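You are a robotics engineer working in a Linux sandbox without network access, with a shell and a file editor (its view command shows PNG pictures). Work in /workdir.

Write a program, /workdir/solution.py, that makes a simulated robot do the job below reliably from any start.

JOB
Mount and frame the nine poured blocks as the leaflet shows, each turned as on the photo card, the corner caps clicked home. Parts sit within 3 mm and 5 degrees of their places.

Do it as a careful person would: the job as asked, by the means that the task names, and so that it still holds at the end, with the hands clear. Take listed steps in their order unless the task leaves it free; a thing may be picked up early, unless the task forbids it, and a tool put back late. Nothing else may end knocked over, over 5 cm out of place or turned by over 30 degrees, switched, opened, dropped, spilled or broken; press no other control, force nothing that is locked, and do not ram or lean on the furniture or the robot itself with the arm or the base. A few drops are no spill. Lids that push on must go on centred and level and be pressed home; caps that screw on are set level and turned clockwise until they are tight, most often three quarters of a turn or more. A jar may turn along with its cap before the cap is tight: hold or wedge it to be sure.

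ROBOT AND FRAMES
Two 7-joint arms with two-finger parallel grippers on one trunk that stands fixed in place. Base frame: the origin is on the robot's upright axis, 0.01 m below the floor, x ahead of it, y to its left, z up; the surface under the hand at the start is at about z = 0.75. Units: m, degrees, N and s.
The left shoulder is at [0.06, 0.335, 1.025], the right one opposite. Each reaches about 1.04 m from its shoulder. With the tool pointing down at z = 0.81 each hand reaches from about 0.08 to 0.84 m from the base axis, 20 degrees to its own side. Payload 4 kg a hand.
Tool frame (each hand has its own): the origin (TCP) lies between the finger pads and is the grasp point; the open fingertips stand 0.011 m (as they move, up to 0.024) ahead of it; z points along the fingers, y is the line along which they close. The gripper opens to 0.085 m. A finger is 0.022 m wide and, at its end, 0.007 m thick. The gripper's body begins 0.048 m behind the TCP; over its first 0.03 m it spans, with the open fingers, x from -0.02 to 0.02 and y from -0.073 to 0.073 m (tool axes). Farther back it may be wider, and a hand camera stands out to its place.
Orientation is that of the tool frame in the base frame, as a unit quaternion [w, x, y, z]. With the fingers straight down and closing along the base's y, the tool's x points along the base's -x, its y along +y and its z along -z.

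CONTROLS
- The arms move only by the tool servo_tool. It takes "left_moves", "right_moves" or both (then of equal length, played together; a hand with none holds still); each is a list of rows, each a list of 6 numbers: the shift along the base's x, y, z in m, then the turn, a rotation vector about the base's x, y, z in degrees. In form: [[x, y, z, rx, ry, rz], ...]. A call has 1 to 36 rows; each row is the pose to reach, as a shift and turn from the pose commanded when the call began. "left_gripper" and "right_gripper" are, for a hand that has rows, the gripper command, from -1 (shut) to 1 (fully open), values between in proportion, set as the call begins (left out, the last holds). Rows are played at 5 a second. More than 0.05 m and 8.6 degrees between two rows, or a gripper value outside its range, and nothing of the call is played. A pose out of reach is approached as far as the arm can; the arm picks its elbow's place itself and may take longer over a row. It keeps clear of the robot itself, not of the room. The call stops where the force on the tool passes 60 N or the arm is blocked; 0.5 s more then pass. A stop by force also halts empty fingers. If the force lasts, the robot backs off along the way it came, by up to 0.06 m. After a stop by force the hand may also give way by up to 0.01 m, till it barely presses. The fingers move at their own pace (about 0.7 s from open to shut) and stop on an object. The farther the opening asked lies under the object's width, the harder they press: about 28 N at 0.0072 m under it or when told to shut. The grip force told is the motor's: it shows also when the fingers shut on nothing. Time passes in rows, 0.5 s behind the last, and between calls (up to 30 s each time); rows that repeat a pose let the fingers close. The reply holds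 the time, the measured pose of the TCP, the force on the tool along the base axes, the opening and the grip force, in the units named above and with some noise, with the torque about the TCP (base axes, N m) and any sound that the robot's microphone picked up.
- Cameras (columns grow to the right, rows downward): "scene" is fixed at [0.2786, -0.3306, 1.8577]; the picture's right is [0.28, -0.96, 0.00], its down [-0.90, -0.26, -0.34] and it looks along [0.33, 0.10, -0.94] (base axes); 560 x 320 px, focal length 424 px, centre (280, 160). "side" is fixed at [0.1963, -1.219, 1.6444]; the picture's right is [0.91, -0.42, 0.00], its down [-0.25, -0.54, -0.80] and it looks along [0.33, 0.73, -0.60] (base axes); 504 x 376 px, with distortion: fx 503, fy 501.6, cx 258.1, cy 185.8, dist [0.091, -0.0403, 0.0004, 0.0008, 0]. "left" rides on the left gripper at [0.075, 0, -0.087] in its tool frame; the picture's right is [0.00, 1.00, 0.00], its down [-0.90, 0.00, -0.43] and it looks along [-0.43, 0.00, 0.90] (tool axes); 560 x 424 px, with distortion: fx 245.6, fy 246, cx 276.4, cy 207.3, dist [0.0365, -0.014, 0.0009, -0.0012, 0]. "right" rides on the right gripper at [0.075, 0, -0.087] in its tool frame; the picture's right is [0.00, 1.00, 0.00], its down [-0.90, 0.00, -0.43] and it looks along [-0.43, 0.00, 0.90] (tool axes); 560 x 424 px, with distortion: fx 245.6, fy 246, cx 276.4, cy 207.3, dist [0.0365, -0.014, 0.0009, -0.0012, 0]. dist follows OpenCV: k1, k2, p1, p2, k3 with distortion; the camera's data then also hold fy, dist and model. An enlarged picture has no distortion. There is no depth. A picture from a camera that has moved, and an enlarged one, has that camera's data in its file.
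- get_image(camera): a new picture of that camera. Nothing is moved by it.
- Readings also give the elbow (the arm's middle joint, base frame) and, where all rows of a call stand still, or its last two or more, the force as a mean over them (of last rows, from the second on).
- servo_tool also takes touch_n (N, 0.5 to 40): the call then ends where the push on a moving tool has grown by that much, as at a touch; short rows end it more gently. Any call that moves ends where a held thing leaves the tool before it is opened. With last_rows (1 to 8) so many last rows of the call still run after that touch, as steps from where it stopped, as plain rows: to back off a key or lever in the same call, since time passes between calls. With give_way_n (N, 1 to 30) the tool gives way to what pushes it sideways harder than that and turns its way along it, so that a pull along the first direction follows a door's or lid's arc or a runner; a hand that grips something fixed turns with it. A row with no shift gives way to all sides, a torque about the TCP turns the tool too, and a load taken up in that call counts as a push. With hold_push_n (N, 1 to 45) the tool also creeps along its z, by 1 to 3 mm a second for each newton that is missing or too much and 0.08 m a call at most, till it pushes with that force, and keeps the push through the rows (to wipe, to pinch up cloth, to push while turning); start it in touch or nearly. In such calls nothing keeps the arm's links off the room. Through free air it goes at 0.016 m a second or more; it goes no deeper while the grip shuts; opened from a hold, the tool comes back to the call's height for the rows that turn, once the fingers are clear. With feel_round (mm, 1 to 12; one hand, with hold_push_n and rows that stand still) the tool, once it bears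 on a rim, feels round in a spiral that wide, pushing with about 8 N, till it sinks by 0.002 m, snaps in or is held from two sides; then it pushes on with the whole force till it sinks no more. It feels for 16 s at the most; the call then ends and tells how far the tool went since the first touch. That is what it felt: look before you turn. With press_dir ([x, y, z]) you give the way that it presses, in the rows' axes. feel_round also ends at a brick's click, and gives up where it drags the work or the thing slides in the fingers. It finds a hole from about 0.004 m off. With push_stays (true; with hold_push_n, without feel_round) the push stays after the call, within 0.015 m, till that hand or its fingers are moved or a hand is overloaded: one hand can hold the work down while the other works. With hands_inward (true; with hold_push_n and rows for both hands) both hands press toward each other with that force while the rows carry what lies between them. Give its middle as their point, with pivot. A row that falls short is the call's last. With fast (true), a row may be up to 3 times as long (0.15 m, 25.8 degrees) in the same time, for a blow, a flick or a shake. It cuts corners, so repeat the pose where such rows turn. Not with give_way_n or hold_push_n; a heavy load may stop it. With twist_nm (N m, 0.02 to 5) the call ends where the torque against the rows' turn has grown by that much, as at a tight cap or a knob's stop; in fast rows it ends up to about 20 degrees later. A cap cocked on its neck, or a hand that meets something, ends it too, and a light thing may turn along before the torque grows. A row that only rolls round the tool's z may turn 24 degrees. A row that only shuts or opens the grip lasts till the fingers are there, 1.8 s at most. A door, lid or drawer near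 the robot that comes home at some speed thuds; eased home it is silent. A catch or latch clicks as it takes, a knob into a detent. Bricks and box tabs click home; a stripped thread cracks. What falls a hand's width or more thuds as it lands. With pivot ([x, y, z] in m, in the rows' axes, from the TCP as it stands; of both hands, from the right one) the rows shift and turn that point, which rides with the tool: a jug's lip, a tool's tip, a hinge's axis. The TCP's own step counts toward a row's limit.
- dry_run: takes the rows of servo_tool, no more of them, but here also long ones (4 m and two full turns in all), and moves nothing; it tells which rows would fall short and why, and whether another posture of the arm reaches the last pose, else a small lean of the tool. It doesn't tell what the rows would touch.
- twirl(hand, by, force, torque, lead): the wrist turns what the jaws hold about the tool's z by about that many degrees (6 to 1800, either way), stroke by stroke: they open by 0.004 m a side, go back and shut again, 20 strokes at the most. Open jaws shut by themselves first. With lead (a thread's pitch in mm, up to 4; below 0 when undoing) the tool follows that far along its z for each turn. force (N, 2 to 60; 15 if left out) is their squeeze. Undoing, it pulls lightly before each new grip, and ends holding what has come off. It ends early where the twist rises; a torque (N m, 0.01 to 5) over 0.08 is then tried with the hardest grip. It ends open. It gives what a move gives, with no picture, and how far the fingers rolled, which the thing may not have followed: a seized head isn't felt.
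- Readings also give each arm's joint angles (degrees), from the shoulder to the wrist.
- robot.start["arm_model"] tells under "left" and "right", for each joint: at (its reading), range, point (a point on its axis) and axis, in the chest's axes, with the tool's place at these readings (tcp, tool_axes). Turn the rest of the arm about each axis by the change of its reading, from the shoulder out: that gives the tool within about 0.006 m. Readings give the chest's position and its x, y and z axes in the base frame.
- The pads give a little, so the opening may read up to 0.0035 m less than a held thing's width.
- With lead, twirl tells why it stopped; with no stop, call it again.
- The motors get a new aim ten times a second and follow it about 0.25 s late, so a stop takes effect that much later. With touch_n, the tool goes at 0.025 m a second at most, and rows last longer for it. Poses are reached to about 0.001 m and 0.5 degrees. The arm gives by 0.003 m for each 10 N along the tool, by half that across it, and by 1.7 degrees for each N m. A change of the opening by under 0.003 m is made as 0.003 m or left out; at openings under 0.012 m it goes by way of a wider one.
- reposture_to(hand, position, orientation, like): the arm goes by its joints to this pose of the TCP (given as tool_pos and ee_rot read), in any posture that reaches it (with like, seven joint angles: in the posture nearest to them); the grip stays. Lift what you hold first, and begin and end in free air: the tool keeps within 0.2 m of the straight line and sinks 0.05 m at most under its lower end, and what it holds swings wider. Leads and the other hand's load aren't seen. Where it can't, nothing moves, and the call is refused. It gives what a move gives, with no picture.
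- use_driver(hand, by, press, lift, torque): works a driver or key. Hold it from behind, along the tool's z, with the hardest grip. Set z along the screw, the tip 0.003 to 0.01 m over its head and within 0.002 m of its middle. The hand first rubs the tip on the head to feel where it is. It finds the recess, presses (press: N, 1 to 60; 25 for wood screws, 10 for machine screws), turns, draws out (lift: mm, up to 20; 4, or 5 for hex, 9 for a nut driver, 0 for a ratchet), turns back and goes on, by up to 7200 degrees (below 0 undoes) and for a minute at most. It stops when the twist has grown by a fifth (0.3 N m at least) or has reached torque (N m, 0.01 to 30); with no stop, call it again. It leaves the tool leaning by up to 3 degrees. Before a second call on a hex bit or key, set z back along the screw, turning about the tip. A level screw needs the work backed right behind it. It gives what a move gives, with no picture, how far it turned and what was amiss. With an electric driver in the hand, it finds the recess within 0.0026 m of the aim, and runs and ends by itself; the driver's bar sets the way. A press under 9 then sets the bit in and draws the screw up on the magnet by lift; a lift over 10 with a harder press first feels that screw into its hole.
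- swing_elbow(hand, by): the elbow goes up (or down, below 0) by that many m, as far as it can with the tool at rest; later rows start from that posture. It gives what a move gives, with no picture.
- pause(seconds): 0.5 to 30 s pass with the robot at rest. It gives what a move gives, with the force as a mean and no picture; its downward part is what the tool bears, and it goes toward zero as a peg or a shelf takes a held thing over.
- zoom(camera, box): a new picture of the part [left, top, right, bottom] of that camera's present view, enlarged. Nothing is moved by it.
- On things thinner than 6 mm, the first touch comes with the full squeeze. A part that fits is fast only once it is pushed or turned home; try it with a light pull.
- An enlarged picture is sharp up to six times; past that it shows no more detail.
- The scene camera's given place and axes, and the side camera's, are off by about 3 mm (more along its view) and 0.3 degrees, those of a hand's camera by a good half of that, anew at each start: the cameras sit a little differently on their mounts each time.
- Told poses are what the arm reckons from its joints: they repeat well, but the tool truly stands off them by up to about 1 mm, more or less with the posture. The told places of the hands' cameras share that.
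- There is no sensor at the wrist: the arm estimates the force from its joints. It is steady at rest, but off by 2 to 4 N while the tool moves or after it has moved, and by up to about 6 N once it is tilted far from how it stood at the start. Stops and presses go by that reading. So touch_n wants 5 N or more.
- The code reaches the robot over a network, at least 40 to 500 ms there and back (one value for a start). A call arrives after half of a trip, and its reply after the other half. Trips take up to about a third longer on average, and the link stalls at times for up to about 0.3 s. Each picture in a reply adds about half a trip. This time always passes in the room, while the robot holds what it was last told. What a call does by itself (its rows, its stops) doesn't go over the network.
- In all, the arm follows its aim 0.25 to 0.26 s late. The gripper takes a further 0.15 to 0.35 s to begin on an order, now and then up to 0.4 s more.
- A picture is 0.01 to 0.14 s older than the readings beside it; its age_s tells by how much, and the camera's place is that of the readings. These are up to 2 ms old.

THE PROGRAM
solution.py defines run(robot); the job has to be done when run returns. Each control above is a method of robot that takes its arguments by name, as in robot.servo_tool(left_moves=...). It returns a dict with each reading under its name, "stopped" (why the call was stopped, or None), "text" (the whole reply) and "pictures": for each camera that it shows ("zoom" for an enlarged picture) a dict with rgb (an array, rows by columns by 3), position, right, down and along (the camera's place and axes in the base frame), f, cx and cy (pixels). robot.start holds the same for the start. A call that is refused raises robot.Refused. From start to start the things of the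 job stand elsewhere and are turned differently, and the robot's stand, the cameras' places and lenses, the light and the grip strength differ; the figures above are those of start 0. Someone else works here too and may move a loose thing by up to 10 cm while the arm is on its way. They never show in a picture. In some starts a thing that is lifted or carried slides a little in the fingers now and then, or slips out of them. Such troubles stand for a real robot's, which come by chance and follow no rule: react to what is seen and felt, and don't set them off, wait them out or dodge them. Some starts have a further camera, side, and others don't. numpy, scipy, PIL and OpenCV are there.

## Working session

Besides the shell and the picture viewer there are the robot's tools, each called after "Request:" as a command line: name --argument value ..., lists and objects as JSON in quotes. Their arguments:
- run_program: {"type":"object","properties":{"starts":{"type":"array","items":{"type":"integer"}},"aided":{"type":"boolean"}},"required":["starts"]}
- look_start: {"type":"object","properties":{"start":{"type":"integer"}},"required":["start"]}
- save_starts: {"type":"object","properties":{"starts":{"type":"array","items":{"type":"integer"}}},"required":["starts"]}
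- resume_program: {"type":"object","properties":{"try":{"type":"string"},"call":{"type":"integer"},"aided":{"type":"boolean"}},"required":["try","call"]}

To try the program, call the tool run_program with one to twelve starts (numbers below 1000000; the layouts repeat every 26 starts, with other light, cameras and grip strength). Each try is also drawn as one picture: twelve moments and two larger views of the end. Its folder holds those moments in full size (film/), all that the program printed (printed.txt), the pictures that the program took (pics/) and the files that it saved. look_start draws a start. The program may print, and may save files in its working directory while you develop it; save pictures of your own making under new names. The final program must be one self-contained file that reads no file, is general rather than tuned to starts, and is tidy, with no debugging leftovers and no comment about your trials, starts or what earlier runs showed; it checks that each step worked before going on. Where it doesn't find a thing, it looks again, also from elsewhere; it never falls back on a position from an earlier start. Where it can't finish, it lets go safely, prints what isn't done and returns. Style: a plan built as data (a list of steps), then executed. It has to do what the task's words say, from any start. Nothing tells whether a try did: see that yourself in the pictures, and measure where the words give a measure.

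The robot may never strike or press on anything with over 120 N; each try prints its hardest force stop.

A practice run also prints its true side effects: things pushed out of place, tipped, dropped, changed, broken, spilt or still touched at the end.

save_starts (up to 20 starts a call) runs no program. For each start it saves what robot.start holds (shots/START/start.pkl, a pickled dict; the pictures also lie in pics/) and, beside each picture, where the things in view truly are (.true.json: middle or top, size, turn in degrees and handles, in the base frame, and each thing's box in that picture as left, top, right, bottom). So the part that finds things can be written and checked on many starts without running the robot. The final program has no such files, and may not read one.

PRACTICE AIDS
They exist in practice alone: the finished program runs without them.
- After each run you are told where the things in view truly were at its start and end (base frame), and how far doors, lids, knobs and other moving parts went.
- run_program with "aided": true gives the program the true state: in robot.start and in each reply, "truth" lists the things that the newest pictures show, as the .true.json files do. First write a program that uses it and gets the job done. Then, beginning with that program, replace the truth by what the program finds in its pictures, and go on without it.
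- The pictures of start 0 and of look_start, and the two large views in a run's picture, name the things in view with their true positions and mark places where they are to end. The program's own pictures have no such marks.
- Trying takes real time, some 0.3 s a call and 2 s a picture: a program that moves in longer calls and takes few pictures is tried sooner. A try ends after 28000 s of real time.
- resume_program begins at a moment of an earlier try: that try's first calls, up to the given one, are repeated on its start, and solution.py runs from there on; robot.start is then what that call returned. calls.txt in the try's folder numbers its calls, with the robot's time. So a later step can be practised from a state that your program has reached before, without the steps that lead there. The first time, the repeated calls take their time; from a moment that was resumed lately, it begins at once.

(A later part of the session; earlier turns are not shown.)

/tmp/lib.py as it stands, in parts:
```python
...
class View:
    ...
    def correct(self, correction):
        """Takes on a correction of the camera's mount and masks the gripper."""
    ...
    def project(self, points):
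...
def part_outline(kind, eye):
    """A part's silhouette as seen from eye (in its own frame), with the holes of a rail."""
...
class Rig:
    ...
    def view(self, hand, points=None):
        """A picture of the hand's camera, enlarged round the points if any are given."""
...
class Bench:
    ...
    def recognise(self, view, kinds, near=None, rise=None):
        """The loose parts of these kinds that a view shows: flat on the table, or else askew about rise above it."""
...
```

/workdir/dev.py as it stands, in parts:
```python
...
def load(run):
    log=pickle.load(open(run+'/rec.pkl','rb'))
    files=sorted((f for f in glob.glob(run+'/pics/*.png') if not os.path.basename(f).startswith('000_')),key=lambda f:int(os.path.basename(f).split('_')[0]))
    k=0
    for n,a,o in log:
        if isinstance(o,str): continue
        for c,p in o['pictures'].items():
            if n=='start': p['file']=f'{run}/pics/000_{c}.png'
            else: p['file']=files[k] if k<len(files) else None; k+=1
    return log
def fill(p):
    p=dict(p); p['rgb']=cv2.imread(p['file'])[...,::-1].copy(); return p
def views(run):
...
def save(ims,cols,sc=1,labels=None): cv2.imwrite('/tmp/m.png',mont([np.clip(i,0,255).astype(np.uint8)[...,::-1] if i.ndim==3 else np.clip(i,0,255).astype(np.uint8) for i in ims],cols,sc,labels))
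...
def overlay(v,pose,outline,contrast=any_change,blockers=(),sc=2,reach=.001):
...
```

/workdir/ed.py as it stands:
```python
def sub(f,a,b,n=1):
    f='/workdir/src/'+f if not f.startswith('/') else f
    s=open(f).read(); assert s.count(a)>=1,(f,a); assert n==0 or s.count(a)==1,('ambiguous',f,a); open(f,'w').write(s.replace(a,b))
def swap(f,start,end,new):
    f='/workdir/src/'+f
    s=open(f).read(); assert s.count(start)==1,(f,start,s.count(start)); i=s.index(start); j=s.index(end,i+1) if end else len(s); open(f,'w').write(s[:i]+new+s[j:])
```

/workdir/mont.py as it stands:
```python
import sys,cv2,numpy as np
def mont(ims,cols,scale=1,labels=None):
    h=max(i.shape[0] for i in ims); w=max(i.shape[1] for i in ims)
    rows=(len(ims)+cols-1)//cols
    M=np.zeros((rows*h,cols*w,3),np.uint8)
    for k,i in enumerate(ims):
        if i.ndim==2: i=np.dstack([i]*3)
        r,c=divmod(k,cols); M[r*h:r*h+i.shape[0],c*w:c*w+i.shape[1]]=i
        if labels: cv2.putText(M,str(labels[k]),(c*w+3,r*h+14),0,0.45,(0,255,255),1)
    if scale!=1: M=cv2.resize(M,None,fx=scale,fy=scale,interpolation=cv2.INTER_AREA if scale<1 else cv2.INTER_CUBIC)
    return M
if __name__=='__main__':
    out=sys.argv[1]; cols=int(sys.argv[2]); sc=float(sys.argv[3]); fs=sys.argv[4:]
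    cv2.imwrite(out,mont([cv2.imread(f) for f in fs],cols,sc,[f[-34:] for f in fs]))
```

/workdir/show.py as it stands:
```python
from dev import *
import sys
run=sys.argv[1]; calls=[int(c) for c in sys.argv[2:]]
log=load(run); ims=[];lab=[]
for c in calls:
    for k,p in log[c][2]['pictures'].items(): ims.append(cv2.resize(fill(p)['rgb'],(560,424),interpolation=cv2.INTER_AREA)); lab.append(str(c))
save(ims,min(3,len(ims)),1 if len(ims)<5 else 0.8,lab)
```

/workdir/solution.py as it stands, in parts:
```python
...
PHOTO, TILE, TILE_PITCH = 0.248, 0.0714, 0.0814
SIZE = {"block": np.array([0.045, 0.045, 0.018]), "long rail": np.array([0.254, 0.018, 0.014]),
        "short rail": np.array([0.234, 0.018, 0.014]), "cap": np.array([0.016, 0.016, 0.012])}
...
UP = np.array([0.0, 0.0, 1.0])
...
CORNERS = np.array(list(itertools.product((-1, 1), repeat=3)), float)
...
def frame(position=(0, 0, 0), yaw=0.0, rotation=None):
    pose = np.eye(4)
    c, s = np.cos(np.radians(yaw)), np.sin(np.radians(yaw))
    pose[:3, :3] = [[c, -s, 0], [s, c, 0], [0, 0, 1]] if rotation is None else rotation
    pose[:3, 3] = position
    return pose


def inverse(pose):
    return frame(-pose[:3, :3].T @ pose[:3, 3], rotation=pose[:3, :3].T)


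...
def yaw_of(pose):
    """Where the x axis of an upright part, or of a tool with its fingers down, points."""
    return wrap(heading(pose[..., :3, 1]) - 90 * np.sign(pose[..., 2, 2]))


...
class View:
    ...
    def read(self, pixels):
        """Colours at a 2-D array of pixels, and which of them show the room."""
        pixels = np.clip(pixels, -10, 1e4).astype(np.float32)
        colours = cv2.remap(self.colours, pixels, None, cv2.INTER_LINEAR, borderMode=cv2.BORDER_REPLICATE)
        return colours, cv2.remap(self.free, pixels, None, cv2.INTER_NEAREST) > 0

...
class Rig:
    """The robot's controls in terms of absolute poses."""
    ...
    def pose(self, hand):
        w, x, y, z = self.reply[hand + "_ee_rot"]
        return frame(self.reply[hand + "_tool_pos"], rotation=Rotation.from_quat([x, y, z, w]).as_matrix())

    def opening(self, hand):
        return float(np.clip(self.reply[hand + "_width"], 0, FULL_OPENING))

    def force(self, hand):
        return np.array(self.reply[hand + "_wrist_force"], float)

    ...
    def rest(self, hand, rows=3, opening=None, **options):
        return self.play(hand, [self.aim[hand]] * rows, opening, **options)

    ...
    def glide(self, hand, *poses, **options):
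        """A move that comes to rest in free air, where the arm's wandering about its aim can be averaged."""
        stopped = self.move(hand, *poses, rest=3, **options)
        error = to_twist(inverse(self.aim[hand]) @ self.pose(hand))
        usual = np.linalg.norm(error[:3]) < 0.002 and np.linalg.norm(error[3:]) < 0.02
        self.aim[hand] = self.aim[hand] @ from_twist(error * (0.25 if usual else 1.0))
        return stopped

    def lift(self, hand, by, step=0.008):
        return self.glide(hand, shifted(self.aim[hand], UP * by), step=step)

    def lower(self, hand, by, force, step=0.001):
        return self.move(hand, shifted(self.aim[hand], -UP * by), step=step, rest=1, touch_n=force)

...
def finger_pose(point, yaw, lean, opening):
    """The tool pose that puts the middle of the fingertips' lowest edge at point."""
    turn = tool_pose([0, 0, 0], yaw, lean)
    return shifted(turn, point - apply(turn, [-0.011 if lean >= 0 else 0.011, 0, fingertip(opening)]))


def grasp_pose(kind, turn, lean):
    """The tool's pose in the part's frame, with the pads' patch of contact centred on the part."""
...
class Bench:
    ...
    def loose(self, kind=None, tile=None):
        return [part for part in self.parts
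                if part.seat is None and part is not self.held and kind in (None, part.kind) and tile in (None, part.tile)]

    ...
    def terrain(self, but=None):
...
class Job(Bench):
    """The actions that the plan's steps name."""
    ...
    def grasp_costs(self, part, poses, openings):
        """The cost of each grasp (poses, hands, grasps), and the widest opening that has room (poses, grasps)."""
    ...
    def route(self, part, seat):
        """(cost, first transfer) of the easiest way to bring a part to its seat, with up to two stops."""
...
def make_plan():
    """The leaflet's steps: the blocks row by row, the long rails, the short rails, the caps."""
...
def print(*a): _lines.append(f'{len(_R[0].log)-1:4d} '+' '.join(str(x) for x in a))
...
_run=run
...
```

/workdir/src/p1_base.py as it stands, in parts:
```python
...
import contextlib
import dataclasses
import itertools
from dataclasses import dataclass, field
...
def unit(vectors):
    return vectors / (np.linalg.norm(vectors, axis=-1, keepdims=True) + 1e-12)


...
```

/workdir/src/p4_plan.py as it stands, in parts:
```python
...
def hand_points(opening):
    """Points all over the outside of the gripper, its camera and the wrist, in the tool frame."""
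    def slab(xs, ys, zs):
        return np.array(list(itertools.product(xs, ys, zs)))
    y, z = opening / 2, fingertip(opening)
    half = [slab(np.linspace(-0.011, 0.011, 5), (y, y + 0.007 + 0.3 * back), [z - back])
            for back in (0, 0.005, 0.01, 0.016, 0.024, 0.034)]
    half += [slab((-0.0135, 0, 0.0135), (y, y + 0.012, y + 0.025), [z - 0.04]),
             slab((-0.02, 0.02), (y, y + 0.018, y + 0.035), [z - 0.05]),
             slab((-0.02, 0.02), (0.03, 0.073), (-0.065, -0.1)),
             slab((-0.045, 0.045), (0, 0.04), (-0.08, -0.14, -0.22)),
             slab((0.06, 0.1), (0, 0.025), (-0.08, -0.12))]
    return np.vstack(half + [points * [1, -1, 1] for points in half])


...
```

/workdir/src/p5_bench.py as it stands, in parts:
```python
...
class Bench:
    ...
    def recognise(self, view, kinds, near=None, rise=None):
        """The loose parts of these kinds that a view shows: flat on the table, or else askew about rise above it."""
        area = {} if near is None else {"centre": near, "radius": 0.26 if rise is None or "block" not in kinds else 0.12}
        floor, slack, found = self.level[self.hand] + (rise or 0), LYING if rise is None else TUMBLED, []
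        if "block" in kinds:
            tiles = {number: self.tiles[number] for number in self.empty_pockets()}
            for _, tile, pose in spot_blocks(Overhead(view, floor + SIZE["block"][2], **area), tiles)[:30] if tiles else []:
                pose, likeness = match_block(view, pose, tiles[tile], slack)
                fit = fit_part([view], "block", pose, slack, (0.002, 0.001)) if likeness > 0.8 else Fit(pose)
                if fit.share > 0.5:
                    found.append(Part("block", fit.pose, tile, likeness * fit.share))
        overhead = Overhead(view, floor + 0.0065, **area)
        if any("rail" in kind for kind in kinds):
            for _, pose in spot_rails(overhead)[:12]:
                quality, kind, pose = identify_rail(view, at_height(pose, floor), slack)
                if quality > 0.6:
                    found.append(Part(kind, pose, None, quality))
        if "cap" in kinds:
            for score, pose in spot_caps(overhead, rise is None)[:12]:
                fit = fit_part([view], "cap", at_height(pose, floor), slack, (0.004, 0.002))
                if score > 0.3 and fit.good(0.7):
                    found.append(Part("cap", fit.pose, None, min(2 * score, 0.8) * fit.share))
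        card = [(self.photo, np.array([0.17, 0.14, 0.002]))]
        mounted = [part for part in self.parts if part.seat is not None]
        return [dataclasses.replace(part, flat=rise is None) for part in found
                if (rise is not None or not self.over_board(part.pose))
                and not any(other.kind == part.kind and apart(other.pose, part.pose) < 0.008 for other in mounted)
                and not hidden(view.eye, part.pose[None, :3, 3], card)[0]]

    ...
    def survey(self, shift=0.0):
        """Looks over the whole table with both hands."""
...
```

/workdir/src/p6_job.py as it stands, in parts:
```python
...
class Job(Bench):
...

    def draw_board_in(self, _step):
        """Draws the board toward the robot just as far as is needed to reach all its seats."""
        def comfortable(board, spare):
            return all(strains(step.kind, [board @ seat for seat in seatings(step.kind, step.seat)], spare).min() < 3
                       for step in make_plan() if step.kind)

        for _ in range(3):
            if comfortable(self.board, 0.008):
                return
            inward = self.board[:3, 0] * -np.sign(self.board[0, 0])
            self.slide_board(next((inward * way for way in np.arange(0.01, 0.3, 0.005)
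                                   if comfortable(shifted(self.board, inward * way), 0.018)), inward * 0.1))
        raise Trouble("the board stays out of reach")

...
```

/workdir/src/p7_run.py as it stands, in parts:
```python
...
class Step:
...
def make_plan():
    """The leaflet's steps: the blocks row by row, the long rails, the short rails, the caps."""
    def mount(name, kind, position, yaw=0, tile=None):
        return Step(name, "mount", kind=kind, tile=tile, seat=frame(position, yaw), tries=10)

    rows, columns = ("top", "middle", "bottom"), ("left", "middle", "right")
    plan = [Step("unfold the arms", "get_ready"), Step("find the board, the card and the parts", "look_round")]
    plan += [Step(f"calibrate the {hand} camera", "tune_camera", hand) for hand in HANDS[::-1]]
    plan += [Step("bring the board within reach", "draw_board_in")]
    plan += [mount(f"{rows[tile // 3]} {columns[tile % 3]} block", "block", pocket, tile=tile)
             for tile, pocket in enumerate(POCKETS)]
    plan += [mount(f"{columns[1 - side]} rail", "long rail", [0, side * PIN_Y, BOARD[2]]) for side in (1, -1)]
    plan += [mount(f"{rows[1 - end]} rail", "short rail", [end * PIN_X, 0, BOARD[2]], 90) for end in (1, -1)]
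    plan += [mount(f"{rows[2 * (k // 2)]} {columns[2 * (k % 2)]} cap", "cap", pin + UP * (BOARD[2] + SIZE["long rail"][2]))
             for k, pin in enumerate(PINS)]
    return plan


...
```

View /tmp/m.png

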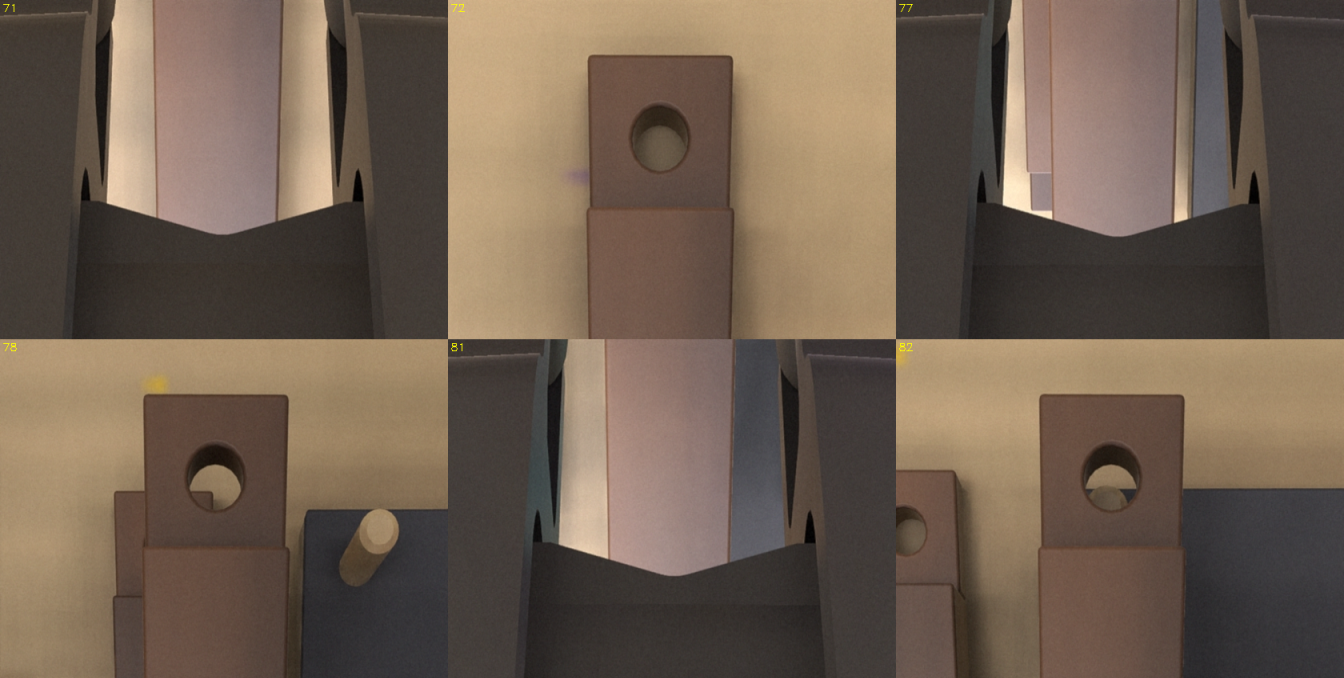

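```bash
cd /workdir && cat > replay.py <<'E'
from dev import *
import types,builtins
class Done(BaseException): pass
class Fake:
    class Refused(Exception): pass
    def __init__(s,run,upto):
        s.log=load(run); s.k=0; s.upto=upto; s.start=s.full(s.log[0][2])
    def full(s,o): o=dict(o); o['pictures']={k:fill(p) for k,p in o['pictures'].items()}; return o
    def __getattr__(s,n):
        def f(**k):
            if s.k>=s.upto or s.k+1>=len(s.log): raise Done
            s.k+=1; m,a,o=s.log[s.k]; assert m==n,(s.k,m,n)
            if isinstance(o,str): raise s.Refused(o)
            return s.full(o)
        return f
def replay(run,upto=10**9):
    """state of the run's job just before call upto+1, as an object of the present lib"""
    cache=f'/tmp/rp_{os.path.basename(run)}_{upto}.pkl'
    if not os.path.exists(cache):
        m=types.ModuleType('old'); sys.modules['old']=m; exec(compile(open(run+'/solution.py').read(),'old','exec'),m.__dict__)
        m.print=lambda *a:None
        jobs=[]; init=m.Job.__init__
        def keep(self,r): jobs.append(self); init(self,r)
        m.Job.__init__=keep
        try: m._run(Fake(run,upto))
        except Done: pass
        j=jobs[0]; j.rig.robot=None
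        for o in [j,j.rig,j.fixtures]+j.parts+([j.held] if j.held else []): o.__class__=getattr(lib,type(o).__name__)
        pickle.dump(j,open(cache,'wb'))
    j=pickle.load(open(cache,'rb')); j.rig.robot=Fake(run,10**9); j.rig.robot.k=upto
    np.set_printoptions(precision=4,suppress=True,linewidth=200,legacy='1.25')
    return j
def plot(j,but=None):
    h=j.terrain(but).heights
    im=cv2.applyColorMap(np.uint8(np.clip(np.sqrt(h/0.3),0,1)*255),cv2.COLORMAP_TURBO)[::-1,::-1,::-1]
    return cv2.resize(im,None,fx=.5,fy=.5,interpolation=cv2.INTER_AREA)
E
time python3 - <<'E'
from replay import *
j=replay('runs/012_start9',61)
for p in j.loose(): print(p.kind,p.pose[:3,3],round(yaw_of(p.pose),1),round(p.quality,2))
plan=make_plan()
for p in j.loose('long rail'):
    c,o=j.grasp_costs(p,[p.pose],.018+np.array([.016,.01,.005])); print(c.min(),o.max(), j.route(p,plan[14].seat)[0], j.route(p,plan[15].seat)[0])
save([plot(j)],1)
E
```

```text
short rail [0.639  0.0489 0.7336] -7.0 0.99
long rail [0.6604 0.1179 0.7334] -1.2 0.96
short rail [0.6133 0.2034 0.7337] 3.9 0.88
long rail [ 0.658  -0.0056  0.7344] -2.7 0.84
cap [0.7913 0.0508 0.7334] -1.9 0.79
cap [0.6812 0.3393 0.7334] 0.1 0.79
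cap [0.6855 0.2597 0.7334] 0.1 0.78
cap [0.9097 0.246  0.7334] -3.3 0.77
0.00030854995668449896 0.034 1.2686802444068843 1.8185765688742481
inf 0.0 inf inf
real	0m14.890s
user	0m14.433s
sys	0m0.175s
```

View /tmp/m.png

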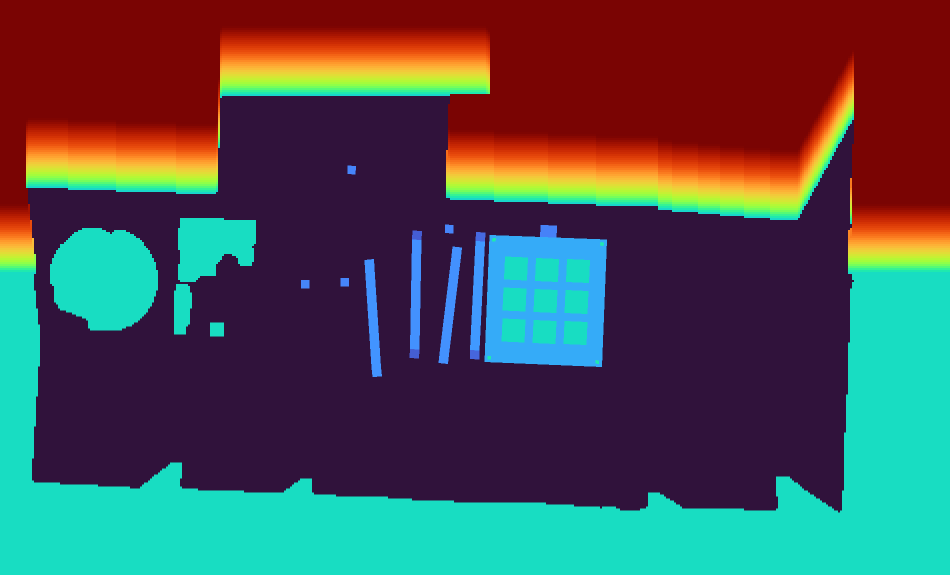

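```bash
cd /workdir && python3 - <<'E'
from replay import *
j=replay('runs/012_start9',61)
V=[v for v in views('runs/012_start9') if 14<v.call<31]
ims=[]
for v in V:
    for cal in (0,1):
        v.correct(j.rig.correction[v.hand] if cal else np.eye(4))
        for p in j.recognise(v,['long rail']):
            if abs(p.pose[1,3])<.02:
                print(v.call,v.hand,cal,v.eye,p.kind,p.pose[:3,3],round(p.quality,2))
                if not cal:
                    im=overlay(v,p.pose,lambda e:part_outline(p.kind,e),sc=3,reach=.002); c=(v.project(p.pose[:3,3])*3).astype(int)
                    ims.append(cv2.getRectSubPix(im,(500,600),(float(c[0]),float(c[1]))))
print(j.board[:3,3],j.level)
save(ims,3,.8)
E
```

```text
19 right 0 [ 0.4888 -0.1299  1.138 ] long rail [0.6588 0.0004 0.737 ] 0.83
24 left 0 [0.6371 0.4285 1.145 ] long rail [ 0.6581 -0.0029  0.737 ] 1.0
24 left 1 [0.6372 0.4301 1.1447] long rail [0.6581 0.0004 0.7365] 1.0
28 left 1 [0.4873 0.1309 1.1395] long rail [0.659  0.0006 0.7369] 0.91
[ 0.6478 -0.1418  0.737 ] {'right': 0.7369738869719019, 'left': 0.7369592927680366}
```

View /tmp/m.png

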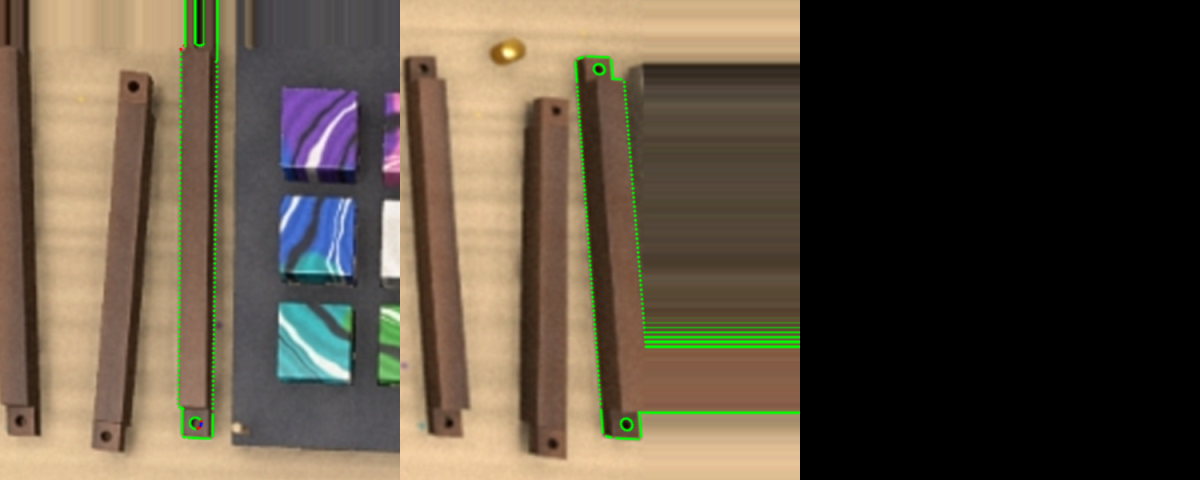

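```bash
cd /workdir && python3 - <<'E'
from ed import *
sub('p5_bench.py','''        return [dataclasses.replace(part, flat=rise is None) for part in found
''','''        for part in found:
            part.flat = rise is None
            part.quality *= 0.6 + 0.4 * unit(view.eye - part.pose[:3, 3])[2]
        return [part for part in found
''')
sub('p1_base.py','import dataclasses\n','')
sub('p6_job.py','''    def draw_board_in(self''','''    def measure_parts(self, _step):
        self.survey(0.02)

    def draw_board_in(self''')
sub('p7_run.py','''[Step("bring the board''','''[Step("measure where the parts lie", "measure_parts"), Step("bring the board''')
sub('p4_plan.py','0.3 * back','0.22 * back')
E
./build.sh
```

```text
(no output)
```

Request:
resume_program --try "010_start9" --call 231 --aided true

```text
start 9: the program ran to its end; ended at 1053 s after 330 calls; force stops 0; side effects: none; picture: runs/013_start9/film.png
truly, at the start (base frame, m): backing board middle [0.659, -0.142, 0.755], turned -92.0 degrees; purple poured block middle [0.425, -0.317, 0.746], turned 170.0 degrees; pink poured block middle [0.665, -0.38, 0.746], turned -140.0 degrees; red poured block middle [0.584, -0.307, 0.746], turned -70.0 degrees; blue poured block middle [0.685, -0.615, 0.746], turned 122.0 degrees; white poured block middle [0.57, -0.583, 0.746], turned 39.0 degrees; orange poured block middle [0.506, -0.404, 0.746], turned 123.0 degrees; teal poured block middle [0.664, -0.303, 0.746], turned -155.0 degrees; green poured block middle [0.69, -0.506, 0.746], turned -46.0 degrees; yellow poured block middle [0.781, -0.363, 0.746], turned -2.0 degrees; long frame rail middle [0.659, 0.0, 0.744], turned -3.0 degrees; short frame rail middle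 [0.638, 0.047, 0.744], turned -7.0 degrees; long frame rail middle [0.66, 0.116, 0.744], turned -1.0 degrees; short frame rail middle [0.613, 0.202, 0.744], turned -176.0 degrees; corner cap middle [0.908, 0.243, 0.743], turned -85.0 degrees; corner cap middle [0.68, 0.339, 0.743], turned -32.0 degrees
truly, at the end (base frame, m): backing board middle [0.66, -0.142, 0.755], turned -92.0 degrees; purple poured block middle [0.713, -0.082, 0.757], turned -92.0 degrees; pink poured block middle [0.71, -0.144, 0.757], turned -92.0 degrees; red poured block middle [0.708, -0.206, 0.757], turned -92.0 degrees; blue poured block middle [0.651, -0.081, 0.757], turned -92.0 degrees; white poured block middle [0.649, -0.142, 0.757], turned -92.0 degrees; orange poured block middle [0.646, -0.203, 0.757], turned -92.0 degrees; teal poured block middle [0.589, -0.077, 0.757], turned -93.0 degrees; green poured block middle [0.587, -0.139, 0.757], turned -93.0 degrees; yellow poured block middle [0.584, -0.201, 0.757], turned -93.0 degrees; long frame rail middle [0.653, -0.034, 0.759], turned -3.0 degrees; short frame rail middle [0.767, -0.147, 0.759], turned 88.0 degrees; long frame rail middle [0.644, -0.25, 0.759], turned -2.0 degrees; short frame rail middle [0.53, -0.137, 0.759], turned 88.0 degrees; corner cap middle [0.908, 0.243, 0.743], turned -85.0 degrees; corner cap middle [0.68, 0.339, 0.743], turned -32.0 degrees
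 183 bottom rail: the arm was stopped on its way: stopped in row 1 (left hand): the held thing left the tool; the commanded pose is now the measured one
 245 bottom rail: it doesn't go in
 330 CRASH: "solution.py", line 1662, in mount
    self.pick(part, transfer)
    ~~~~~~~~~^^^^^^^^^^^^^^^^
  File "solution.py", line 1408, in pick
    self.rig.rest(hand, 7, width - 0.009)
    ~~~~~~~~~~~~~^^^^^^^^^^^^^^^^^^^^^^^^
  File "solution.py", line 757, in rest
    return self.play(hand, [self.aim[hand]] * rows, opening, **options)
           ~~~~~~~~~^^^^^^^^^^^^^^^^^^^^^^^^^^^^^^^^^^^^^^^^^^^^^^^^^^^
  File "solution.py", line 747, in play
    self.reply = self.robot.servo_tool(**options)
                 ~~~~~~~~~~~~~~~~~~~~~^^^^^^^^^^^
  File "solution.py", line 1743, in f
    if len(s.log)>_LIMIT: raise KeyboardInterrupt
                          ^^^^^^^^^^^^^^^^^^^^^^^
KeyboardInterrupt
```

```bash
cd /workdir && awk '$1>=79' runs/013_start9/log.txt | grep -v '  measure' | cut -c1-150 | head -170
```

```text
  82 bring the board within reach 692.0
  82 top left block 692.0
  82 top middle block 692.0
  82 top right block 692.0
  82 middle left block 692.0
  82 middle middle block 692.0
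  82 middle right block 692.0
  82 bottom left block 692.0
  82 bottom middle block 692.0
  82 bottom right block 692.0
  82 left rail 692.0
  82   route 2.5 left [ 0.679 -0.001  0.765 -2.56  10.019 -0.011] 0.028 seat
  85    confirm 0.91 83 [ 0.5  1.1 -0.5 -0.2 -0.4 -2.2]
  88    grip 0.0179 19.1 [-0.2 -0.1 -0.  -0.9  1.   4.6]
  94    board 0.98 196 [-0.3  0.4 -0.1  0.   0.  -5.2]
  94    exact 0.98 196 [ 0. -0. -0.  0.  0. -0.]
  96    held 0.96 77 [ 0.7  0.2  0.2 -0.3 -1.5 -5.7]
  98       align [ 0.47 -0.21] 0.66 None
  99       align [ 0.47 -0.21] 0.66 None
 100       align [ 0.47 -0.21] 0.66 None
 101       align [-0.23 -0.31] 0.76 None
 103    held 0.9 72 [ 0.1  0.1 -0.1 -0.5 -4.9  0.2]
 106    held 0.92 74 [ 0.1 -0.2 -0.1  0.  -3.4 -0.2]
 107    down -0.4 [-0.3 -2.   0.8]
 111    sits 0.82 75 [-0.1 -0.2 -0.1 -0.2 -4.   2.5]
 111 right rail 732.5
 111   route 1.9 right [ 0.674  0.116  0.765 -1.123 14.995 -0.003] 0.034 seat
 117    confirm 0.92 89 [ 0.6 -0.3  0.2  0.1 -0.3 -0.8]
 120    grip 0.0179 17.7 [-0.3  0.1 -0.2 -0.7  1.4  0.2]
 126    board 0.82 157 [ 0.6 -0.7  0.2  0.   0.   5.4]
 126    exact 0.83 159 [-0.  -0.   0.   0.   0.   0.1]
 128    held 0.88 75 [ 0.5 -0.2 -0.2  0.3  0.3  1.1]
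 130       align [ 0.3  -0.48] 1.06 None
 131       align [ 0.3  -0.48] 1.06 None
 132       align [ 0.3  -0.48] 1.06 None
 133       align [0.1  0.61] 1.07 None
 135    held 0.9 76 [-0.5  0.3  0.  -0.3 -1.2 -0.5]
 138    held 0.87 73 [-0.   0.  -0.   0.5  0.2  3.5]
 139    down 0.0 [-3.  -0.1  0. ]
 143    sits 0.85 79 [-0.   0.3 -0.   0.3 -2.4 -1.6]
 143 top rail 788.5
 143   route 1.3 right [ 0.642  0.047  0.766 -7.137 14.966  0.098] 0.034 seat
 146    confirm 1.0 99 [ 0.6  0.2  0.3 -0.1 -1.6  4. ]
 149    grip 0.0179 21.0 [-0.3 -0.2  0.3  2.1 -0.5 -2.6]
 155    board 0.91 149 [ 0.2  0.1 -0.4  0.  -0.   1.7]
 155    exact 0.98 85 [-0.1  0.2 -0.   0.   0.  -1.4]
 157    held 0.92 82 [0.2 0.1 0.1 0.4 2.8 1.3]
 159       align [ 0.57 -0.05] 0.86 None
 160       align [0.5 0.1] 0.83 None
 161       align [0.5 0.1] 0.83 None
 162       align [ 0.1  -0.25] 0.31 None
 164    held 0.93 84 [ 0.1  0.1 -0.  -0.  -2.3 -1.3]
 167    held 0.97 87 [-0.1 -0.1 -0.  -0.3 -0.7 -0.2]
 168    down 0.6 [-2.7 -1.   0.9]
 172    sits 0.9 70 [ 0.  -0.4  0.2 -0.  -0.6 -1.3]
 172 bottom rail 830.1
 172   route 0.2 left [ 0.626  0.203  0.764  3.729  5.005 -0.023] 0.034 seat
 176    confirm 0.97 144 [ 1.4  0.3  0.4 -0.  -1.1 -0.8]
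 179    grip 0.0179 21.0 [-0.1  0.1 -0.5  4.2 -1.5  6.1]
 182    !! {'stopped': 'stopped in row 3 (left hand): the held thing left the tool; the commanded pose is now the measured one'}
 182 bottom rail: it slipped out of the fingers
 182 bottom rail 850.8
 183    !! {'stopped': 'stopped in row 1 (left hand): the held thing left the tool; the commanded pose is now the measured one'}
 183 bottom rail: the arm was stopped on its way: stopped in row 1 (left hand): the held thing left the tool; the commanded pose is now the measured o
 183 bottom rail 851.6
 188   route 0.1 left [ 0.627  0.2    0.764 -1.785  4.984 -0.103] 0.034 seat
 191    confirm 0.96 132 [-0.1  0.3  0.3  0.2  0.8  1.2]
 194    grip 0.0179 16.9 [-0.1  0.1  0.2  1.3  2.1 -1.9]
 200    board 0.94 168 [-0.  -0.3 -0.4  0.  -0.  -2.6]
 200    exact 1.0 86 [ 0.1 -0.2  0.  -0.   0.  -0.5]
 202    held 0.99 86 [ 0.2 -0.1 -0.   0.1  0.2 -1.1]
 204       align [0.18 0.22] 0.37 None
 206    held 0.98 85 [ 0.1  0.4  0.1 -0.1  0.1 -0.8]
 209    held 0.89 77 [ 0.  -0.3  0.1 -0.   0.1 -0.1]
 210    down 7.9 [-2.4 -0.9  0.1]
 212    held 0.91 79 [ 0.1 -0.  -0.2 -0.5  4.6 -0.6]
 216    board 0.92 165 [-0.1  0.3 -0.5  0.1 -0.  -0.4]
 216    exact 1.0 88 [ 0.1 -0.3  0.1 -0.   0.  -0.2]
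 218    held 0.99 86 [-0.1 -0.2  0.   0.1 -3.8  0.1]
 220       align [ 0.55 -0.23] 0.59 None
 222    held 0.98 85 [ 0.3  0.4  0.1  0.  -0.4 -1.1]
 225    held 0.97 84 [-0.2  0.1 -0.2 -0.4  5.6 -2.4]
 226    down 7.4 [-0.8 -1.3  1.6]
 228    held 0.89 77 [ 0.3 -0.2 -0.1 -0.2  4.1  0.9]
 232    board 0.9 159 [-0.   0.2 -0.4  0.   0.   0.7]
 232    exact 1.0 86 [ 0.1 -0.2  0.  -0.   0.  -0.5]
 234    held 0.99 86 [-0.1 -0.3  0.1  0.1 -6.4  1.6]
 236       align [-0.26 -0.45] 0.46 None
 238    held 0.97 84 [-0.5  0.4  0.1 -0.  -1.9  0.1]
 241    held 0.97 84 [-0.2 -0.1  0.3  0.3 -6.1  0.5]
 242    down 4.4 [-1.  -1.8  1.7]
 244    held 0.8 70 [  0.8   0.3   0.1   0.  -12.6  -0.9]
 245 bottom rail: it doesn't go in
 249    held 0.99 86 [-0.5 -0.2 -0.1  0.2 -4.6  0.2]
 253 bottom rail 944.3
 253   route 0.1 left [  0.475  -0.164   0.764 -90.208   5.     -0.   ] 0.034 seat
 256    confirm 0.95 130 [ 0.3 -0.2  0.4 -0.   0.8  0. ]
 259    grip 0.0179 20.6 [-0.   0.2  0.2 -0.3 -1.3  3.6]
 265    board 0.96 170 [-0.  -0.  -0.2  0.   0.  -0.3]
 265    exact 1.0 86 [ 0.1 -0.1  0.  -0.   0.  -0.4]
 267    held 0.99 86 [ 0.1  0.  -0.   0.1 -0.4 -4.5]
 269       align [ 0.05 -0.18] 0.53 None
 271    held 0.97 84 [ 0.2  0.3  0.1 -0.2  0.7  0.9]
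 274    held 0.93 81 [-0.1 -0.   0.2 -0.  -3.4 -0.2]
 275    down 0.7 [-1.2 -0.9  2.2]
 279    sits 0.94 90 [ 0.3 -0.   0.3 -0.2  2.  -2.9]
 279 top left cap 974.1
 279   route 0.9 left [  0.786   0.056   0.765 -27.622  19.999  -0.002] 0.032 seat
 281    confirm 0.92 55 [ 0.5  0.8  0.1 -0.1 -0.1  0. ]
 284    grip 0.0157 20.9 [ 0.4 -0.2  0.3  1.2  1.3  0.7]
 289    board 0.87 142 [-0.1  1.2  0.4  0.  -0.  -0.3]
 289    exact 1.0 38 [-0.3 -0.1  0.   0.  -0.   0.7]
 290    held 1.0 28 [-0.2  0.1  0.1 -0.2 -1.1  0. ]
 292       align [ 0.1  -0.57] 0.59 None
 293       align [ 0.05 -0.32] 0.32 None
 294    held 0.97 28 [ 0.2  0.2  0.1  0.  -0.9  0. ]
 295    down 1.5 [-0.3 -0.8  0. ]
 296       press 0.7946 [ 0.7668 -0.036   0.7959] [-0.7 -0.6  2. ] 0.0157
 297       press 0.7931 [ 0.7668 -0.036   0.7959] [-1.3 -0.4  3.1] 0.0157
 298       press 0.7916 [ 0.7668 -0.0359  0.7959] [-2.6  0.6  5.4] 0.0157
 299       press 0.7901 [ 0.7668 -0.0359  0.7958] [-3.1  0.6  6.2] 0.0157
 300       press 0.7886 [ 0.7669 -0.036   0.7957] [-3.6  0.9  7.1] 0.0157
 301       press 0.7871 [ 0.7671 -0.0362  0.7946] [-4.2  1.2  7.8] 0.0157
 302       press 0.7856 [ 0.7672 -0.0363  0.7941] [-4.5  1.1  9.2] 0.0157
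 303       press 0.7841 [ 0.7675 -0.0365  0.7932] [-3.3  0.4  8.6] 0.0157
 304       press 0.7826 [ 0.7678 -0.0366  0.7921] [-5.2  0.8 10.1] 0.0157
 305       press 0.7811 [ 0.7678 -0.0366  0.7921] [-4.9  0.4 11.4] 0.0157
 306       press 0.7796 [ 0.7678 -0.0366  0.792 ] [-6.8  1.9 13.5] 0.0157
 307       press 0.7781 [ 0.7678 -0.0366  0.792 ] [-6.1  1.1 13.7] 0.0157
 308       press 0.7766 [ 0.7678 -0.0366  0.792 ] [-7.2  1.8 15.8] 0.0157
 309       press 0.7751 [ 0.7679 -0.0366  0.792 ] [-8.   2.1 16.9] 0.0157
 310       press 0.7736 [ 0.7679 -0.0366  0.7919] [-9.   2.7 19.1] 0.0157
 311       press 0.7721 [ 0.7679 -0.0366  0.7919] [-9.6  3.  20.2] 0.0157
 312       press 0.7706 [ 0.768  -0.0366  0.7919] [-10.8   3.9  22.3] 0.0157
 313       press 0.7691 [ 0.768  -0.0367  0.7919] [-11.3   4.1  23.3] 0.0157
 314       press 0.7676 [ 0.7681 -0.0367  0.7918] [-12.5   4.7  25.7] 0.0157
 315       press 0.7661 [ 0.7682 -0.0368  0.7918] [-13.    5.2  26.7] 0.0157
 316       press 0.7646 [ 0.7683 -0.0369  0.7918] [-14.1   5.8  28.8] 0.0157
 317       press 0.7631 [ 0.7683 -0.0369  0.7919] [-14.6   6.2  29.9] 0.0157
 318       press 0.7616 [ 0.7684 -0.037   0.7919] [-15.8   7.   32.2] 0.0157
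 319       press 0.7601 [ 0.7685 -0.037   0.7919] [-16.5   7.4  33.2] 0.0157
 320       press 0.7586 [ 0.7686 -0.037   0.7918] [-17.4   8.   35.4] 0.0157
 325    sits 0.92 34 [ 0.2  0.1  0.2 -0.1 -0.   0.3]
 325 top right cap 1034.9
 325   route 2.1 right [ 0.678  0.257  0.765 45.488 30.001 -0.01 ] 0.032 seat
 328    confirm 0.98 47 [-0.6 -0.1 -0.1 -1.1  1.   0. ]
 330 CRASH: "solution.py", line 1662, in mount
    self.pick(part, transfer)
    ~~~~~~~~~^^^^^^^^^^^^^^^^
  File "solution.py", line 1408, in pick
    self.rig.rest(hand, 7, width - 0.009)
    ~~~~~~~~~~~~~^^^^^^^^^^^^^^^^^^^^^^^^
  File "solution.py", line 757, in rest
    return self.play(hand, [self.aim[hand]] * rows, opening, **options)
           ~~~~~~~~~^^^^^^^^^^^^^^^^^^^^^^^^^^^^^^^^^^^^^^^^^^^^^^^^^^^
  File "solution.py", line 747, in play
    self.reply = self.robot.servo_tool(**options)
                 ~~~~~~~~~~~~~~~~~~~~~^^^^^^^^^^^
  File "solution.py", line 1743, in f
    if len(s.log)>_LIMIT: raise KeyboardInterrupt
                          ^^^^^^^^^^^^^^^^^^^^^^^
KeyboardInterrupt
```

```bash
cd /workdir && python3 - <<'E'
from dev import *
log=load('runs/013_start9')
for c in (207,210,223,226,242,275,295):
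    n,a,o=log[c]; print(c,o['time_s'],o['stopped'],o['left_tool_pos'],o['left_wrist_force'],o['left_moment'],len(a['left_moves']),np.round(a['left_moves'][-1],4))
print(log[295][2]['text'][:900])
print([ (i,k,o[k]) for i,(n,a,o) in enumerate(log) if not isinstance(o,str) for k in o if 'sound' in k or 'hear' in k or 'click' in k])
print([i for i,(n,a,o) in enumerate(log) if not isinstance(o,str) and re.search('click|sound|thud|heard',o['text'])])
for c in (322,325): print([t for t in log[c][2]['truth'] if 'cap' in t['name']])
E
python3 show.py runs/013_start9 212 244 290 294 322 325
```

```text
207 891.2 None [0.5302, -0.1516, 0.7871] [-1.5, -1.7, 0.1] [0.05, -0.19, 0.12] 12 [ 0.    0.   -0.01  0.    0.    0.  ]
210 894.2 stopped in row 7 (left hand): the force on the tool changed by as much as was asked; the commanded pose now lies on the row's line, as far along as the tool got [0.5302, -0.1518, 0.7867] [-2.4, -0.9, 0.1] [-0.01, -0.35, 0.2] 15 [ 0.     0.    -0.013  0.     0.     0.   ]
223 907.7 None [0.5301, -0.1513, 0.7873] [-0.1, -1.3, -0.3] [0.11, 0.01, 0.09] 12 [ 0.    0.   -0.01  0.    0.   -0.  ]
226 910.2 stopped in row 6 (left hand): the force on the tool changed by as much as was asked; the commanded pose now lies on the row's line, as far along as the tool got [0.5303, -0.1515, 0.7865] [-0.8, -1.3, 1.6] [0.2, -0.13, 0.14] 15 [ 0.     0.    -0.013 -0.     0.    -0.   ]
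242 927.3 stopped in row 11 (left hand): the force on the tool changed by as much as was asked; the commanded pose now lies on the row's line, as far along as the tool got [0.5297, -0.1511, 0.7832] [-1.0, -1.8, 1.7] [0.25, -0.14, 0.1] 15 [ 0.     0.    -0.013  0.     0.     0.   ]
275 969.4 stopped in row 13 (left hand): the force on the tool changed by as much as was asked; the commanded pose now lies on the row's line, as far along as the tool got [0.53, -0.1522, 0.7797] [-1.2, -0.9, 2.2] [0.04, -0.18, 0.12] 15 [ 0.     0.    -0.013  0.     0.    -0.   ]
295 1000.2 stopped in row 15 (left hand): the force on the tool changed by as much as was asked; the commanded pose now lies on the row's line, as far along as the tool got [0.7667, -0.0359, 0.796] [-0.3, -0.8, 0.0] [-0.08, 0.1, 0.06] 16 [ 0.     0.    -0.015  0.    -0.    -0.   ]
time_s: 1000.2
left_tool_pos: [0.7667, -0.0359, 0.796]
left_ee_rot: [0.046, 0.946, -0.275, 0.166]
left_wrist_force: [-0.3, -0.8, 0.0]
left_moment: [-0.08, 0.1, 0.06]
left_width: 0.0157
left_grip_force: 20.9
left_joint angles: [28.2, 68.3, 5.6, 39.0, -8.5, 53.4, 9.3]
left_elbow: [0.4069, 0.1499, 1.18]
right_tool_pos: [0.3295, -0.5595, 1.0601]
right_ee_rot: [-0.003, 0.985, -0.173, 0.001]
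right_wrist_force: [-1.6, 0.1, -0.8]
right_moment: [0.08, -0.29, -0.07]
right_width: 0.023
right_grip_force: 0.1
right_joint angles: [-41.3, 6.7, -0.4, 96.8, -0.3, 76.7, 20.9]
right_elbow: [0.093, -0.3659, 1.4431]
left joints allow a turn about the tool's z of: [180.0, -200.0]
chest position: [0.0001, -0.0001, 1.0248]
chest axes: [[1.0, 0.0, 0.0], [0.0, 1.0, 0.0], [0.0, 0.0, 1.0]]
stopped in row 15 (left hand): the force on the tool changed by as much as was asked; the commanded pose now lies on the row's 
[]
[]
[{'name': 'corner cap', 'centre': [0.908, 0.243, 0.743], 'size': [0.016, 0.016, 0.012], 'yaw': -85.0, 'tilt': 0, 'foot_top_z': [0.737, 0.749]}, {'name': 'corner cap', 'centre': [0.68, 0.339, 0.743], 'size': [0.016, 0.016, 0.012], 'yaw': -32.0, 'tilt': 0, 'foot_top_z': [0.737, 0.749]}]
[{'name': 'corner cap', 'centre': [0.908, 0.243, 0.743], 'size': [0.016, 0.016, 0.012], 'yaw': -85.0, 'tilt': 0, 'foot_top_z': [0.737, 0.749]}, {'name': 'corner cap', 'centre': [0.68, 0.339, 0.743], 'size': [0.016, 0.016, 0.012], 'yaw': -32.0, 'tilt': 0, 'foot_top_z': [0.737, 0.749]}]
```

View /tmp/m.png

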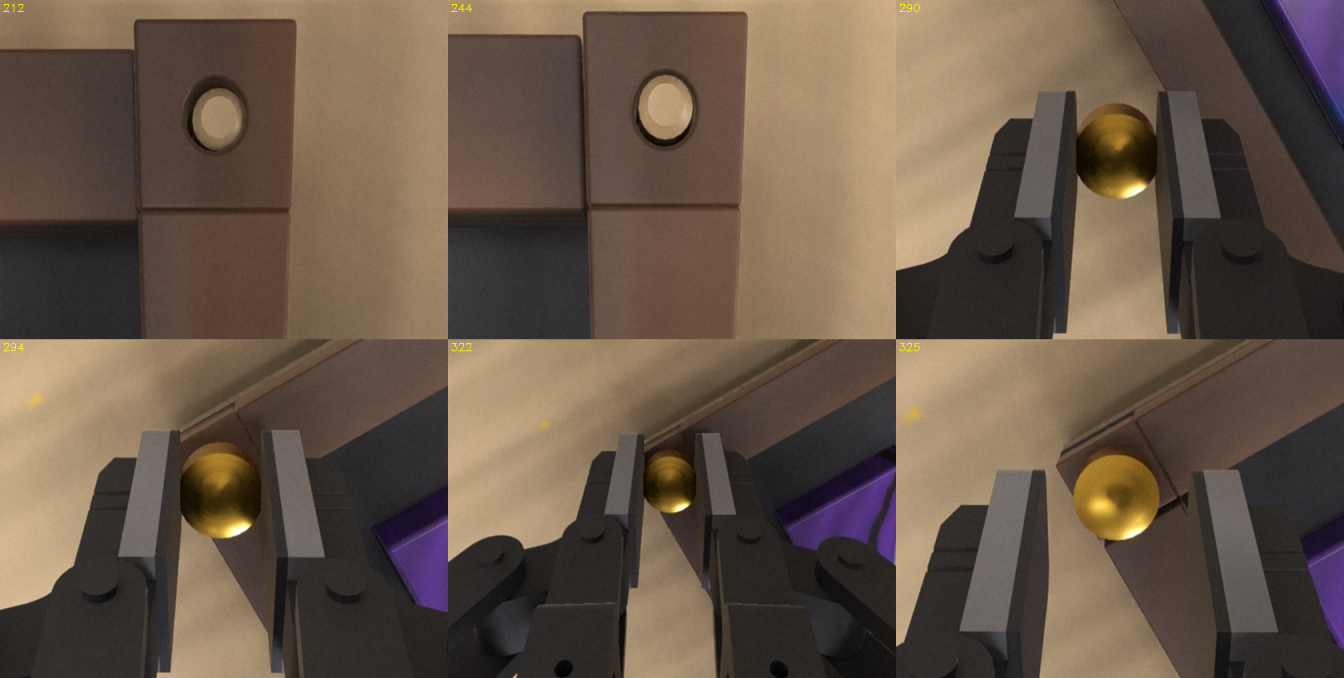

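```bash
cd /workdir && tail -n +2 runs/013_start9/calls.txt | tail -12 | cut -c1-150; cat > exp1.py <<'E'

def run(robot):
    rig=Rig(robot); h='left'
    def st(l):
        t=rig.reply['text'].split('chest axes')[1].split('\n',1)
        print(l,rig.reply['time_s'],rig.pose(h)[:3,3],rig.force(h),rig.opening(h),t[1][:260] if len(t)>1 else '')
    cap=np.array([0.7712,-0.0383,0.737+0.029+0.012])
    tool=rig.pose(h); cap[:2]=(tool@inverse(grasp_pose('cap',0,20)))[:2,3]-[0.0019,-0.0011]; print(cap)
    yaw=yaw_of(tool)
    rail=np.array([0.769,-0.09,0.766])
    rig.glide(h,finger_pose(rail+UP*.03,yaw-3,25,0),opening=0.0,step=.01)
    rig.lower(h,.022,7,.004); rig.lower(h,.015,7); st('touch')
    out=frame(yaw=yaw)[:3,0]
    for name,opt in (('down',dict(press_dir=[0,0,-1])),('in.3',dict(press_dir=unit(-UP-.3*out).tolist())),('give',dict(press_dir=[0,0,-1],give_way_n=3))):
        for f in (15,35):
            try: rig.rest(h,12,hold_push_n=f,push_stays=True,**opt); st(f'{name} {f}')
            except robot.Refused as e: print(e)
        rig.aim[h]=rig.pose(h); rig.lift(h,.04); st('up')
        rig.glide(h,finger_pose(rail+UP*.008,yaw-3,25,0),step=.01); rig.lower(h,.015,7); st('touch')
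    rig.lift(h,.03)
    rig.glide(h,finger_pose(cap+UP*.018,yaw,20,0),step=.01)
    rig.view(h,cap+CORNERS*.02)
    rig.lower(h,.012,7,.004); rig.lower(h,.015,7); st('cap touch')
    for f in (10,15,20,25,30,35,40,45):
        rig.rest(h,8,hold_push_n=f,push_stays=True,press_dir=unit(-UP-.3*out).tolist()); st(f'cap {f}')
    rig.view(h,cap+CORNERS*.02)
    rig.aim[h]=rig.pose(h); rig.lift(h,.04); st('up')
    rig.view(h,cap+CORNERS*.02)
E
cat src/p[1-4]*.py exp1.py > solution.py; echo 'np.set_printoptions(precision=4,suppress=True)' >> solution.py
```

```text
550 1025.8 s servo_tool
551 1026.8 s servo_tool
552 1029.9 s servo_tool
553 1030.1 s zoom
554 1032.4 s servo_tool
555 1034.9 s servo_tool
556 1035.0 s zoom
557 1042.0 s servo_tool
558 1049.3 s servo_tool
559 1049.4 s zoom
560 1050.8 s servo_tool
561 1053.1 s servo_tool
```

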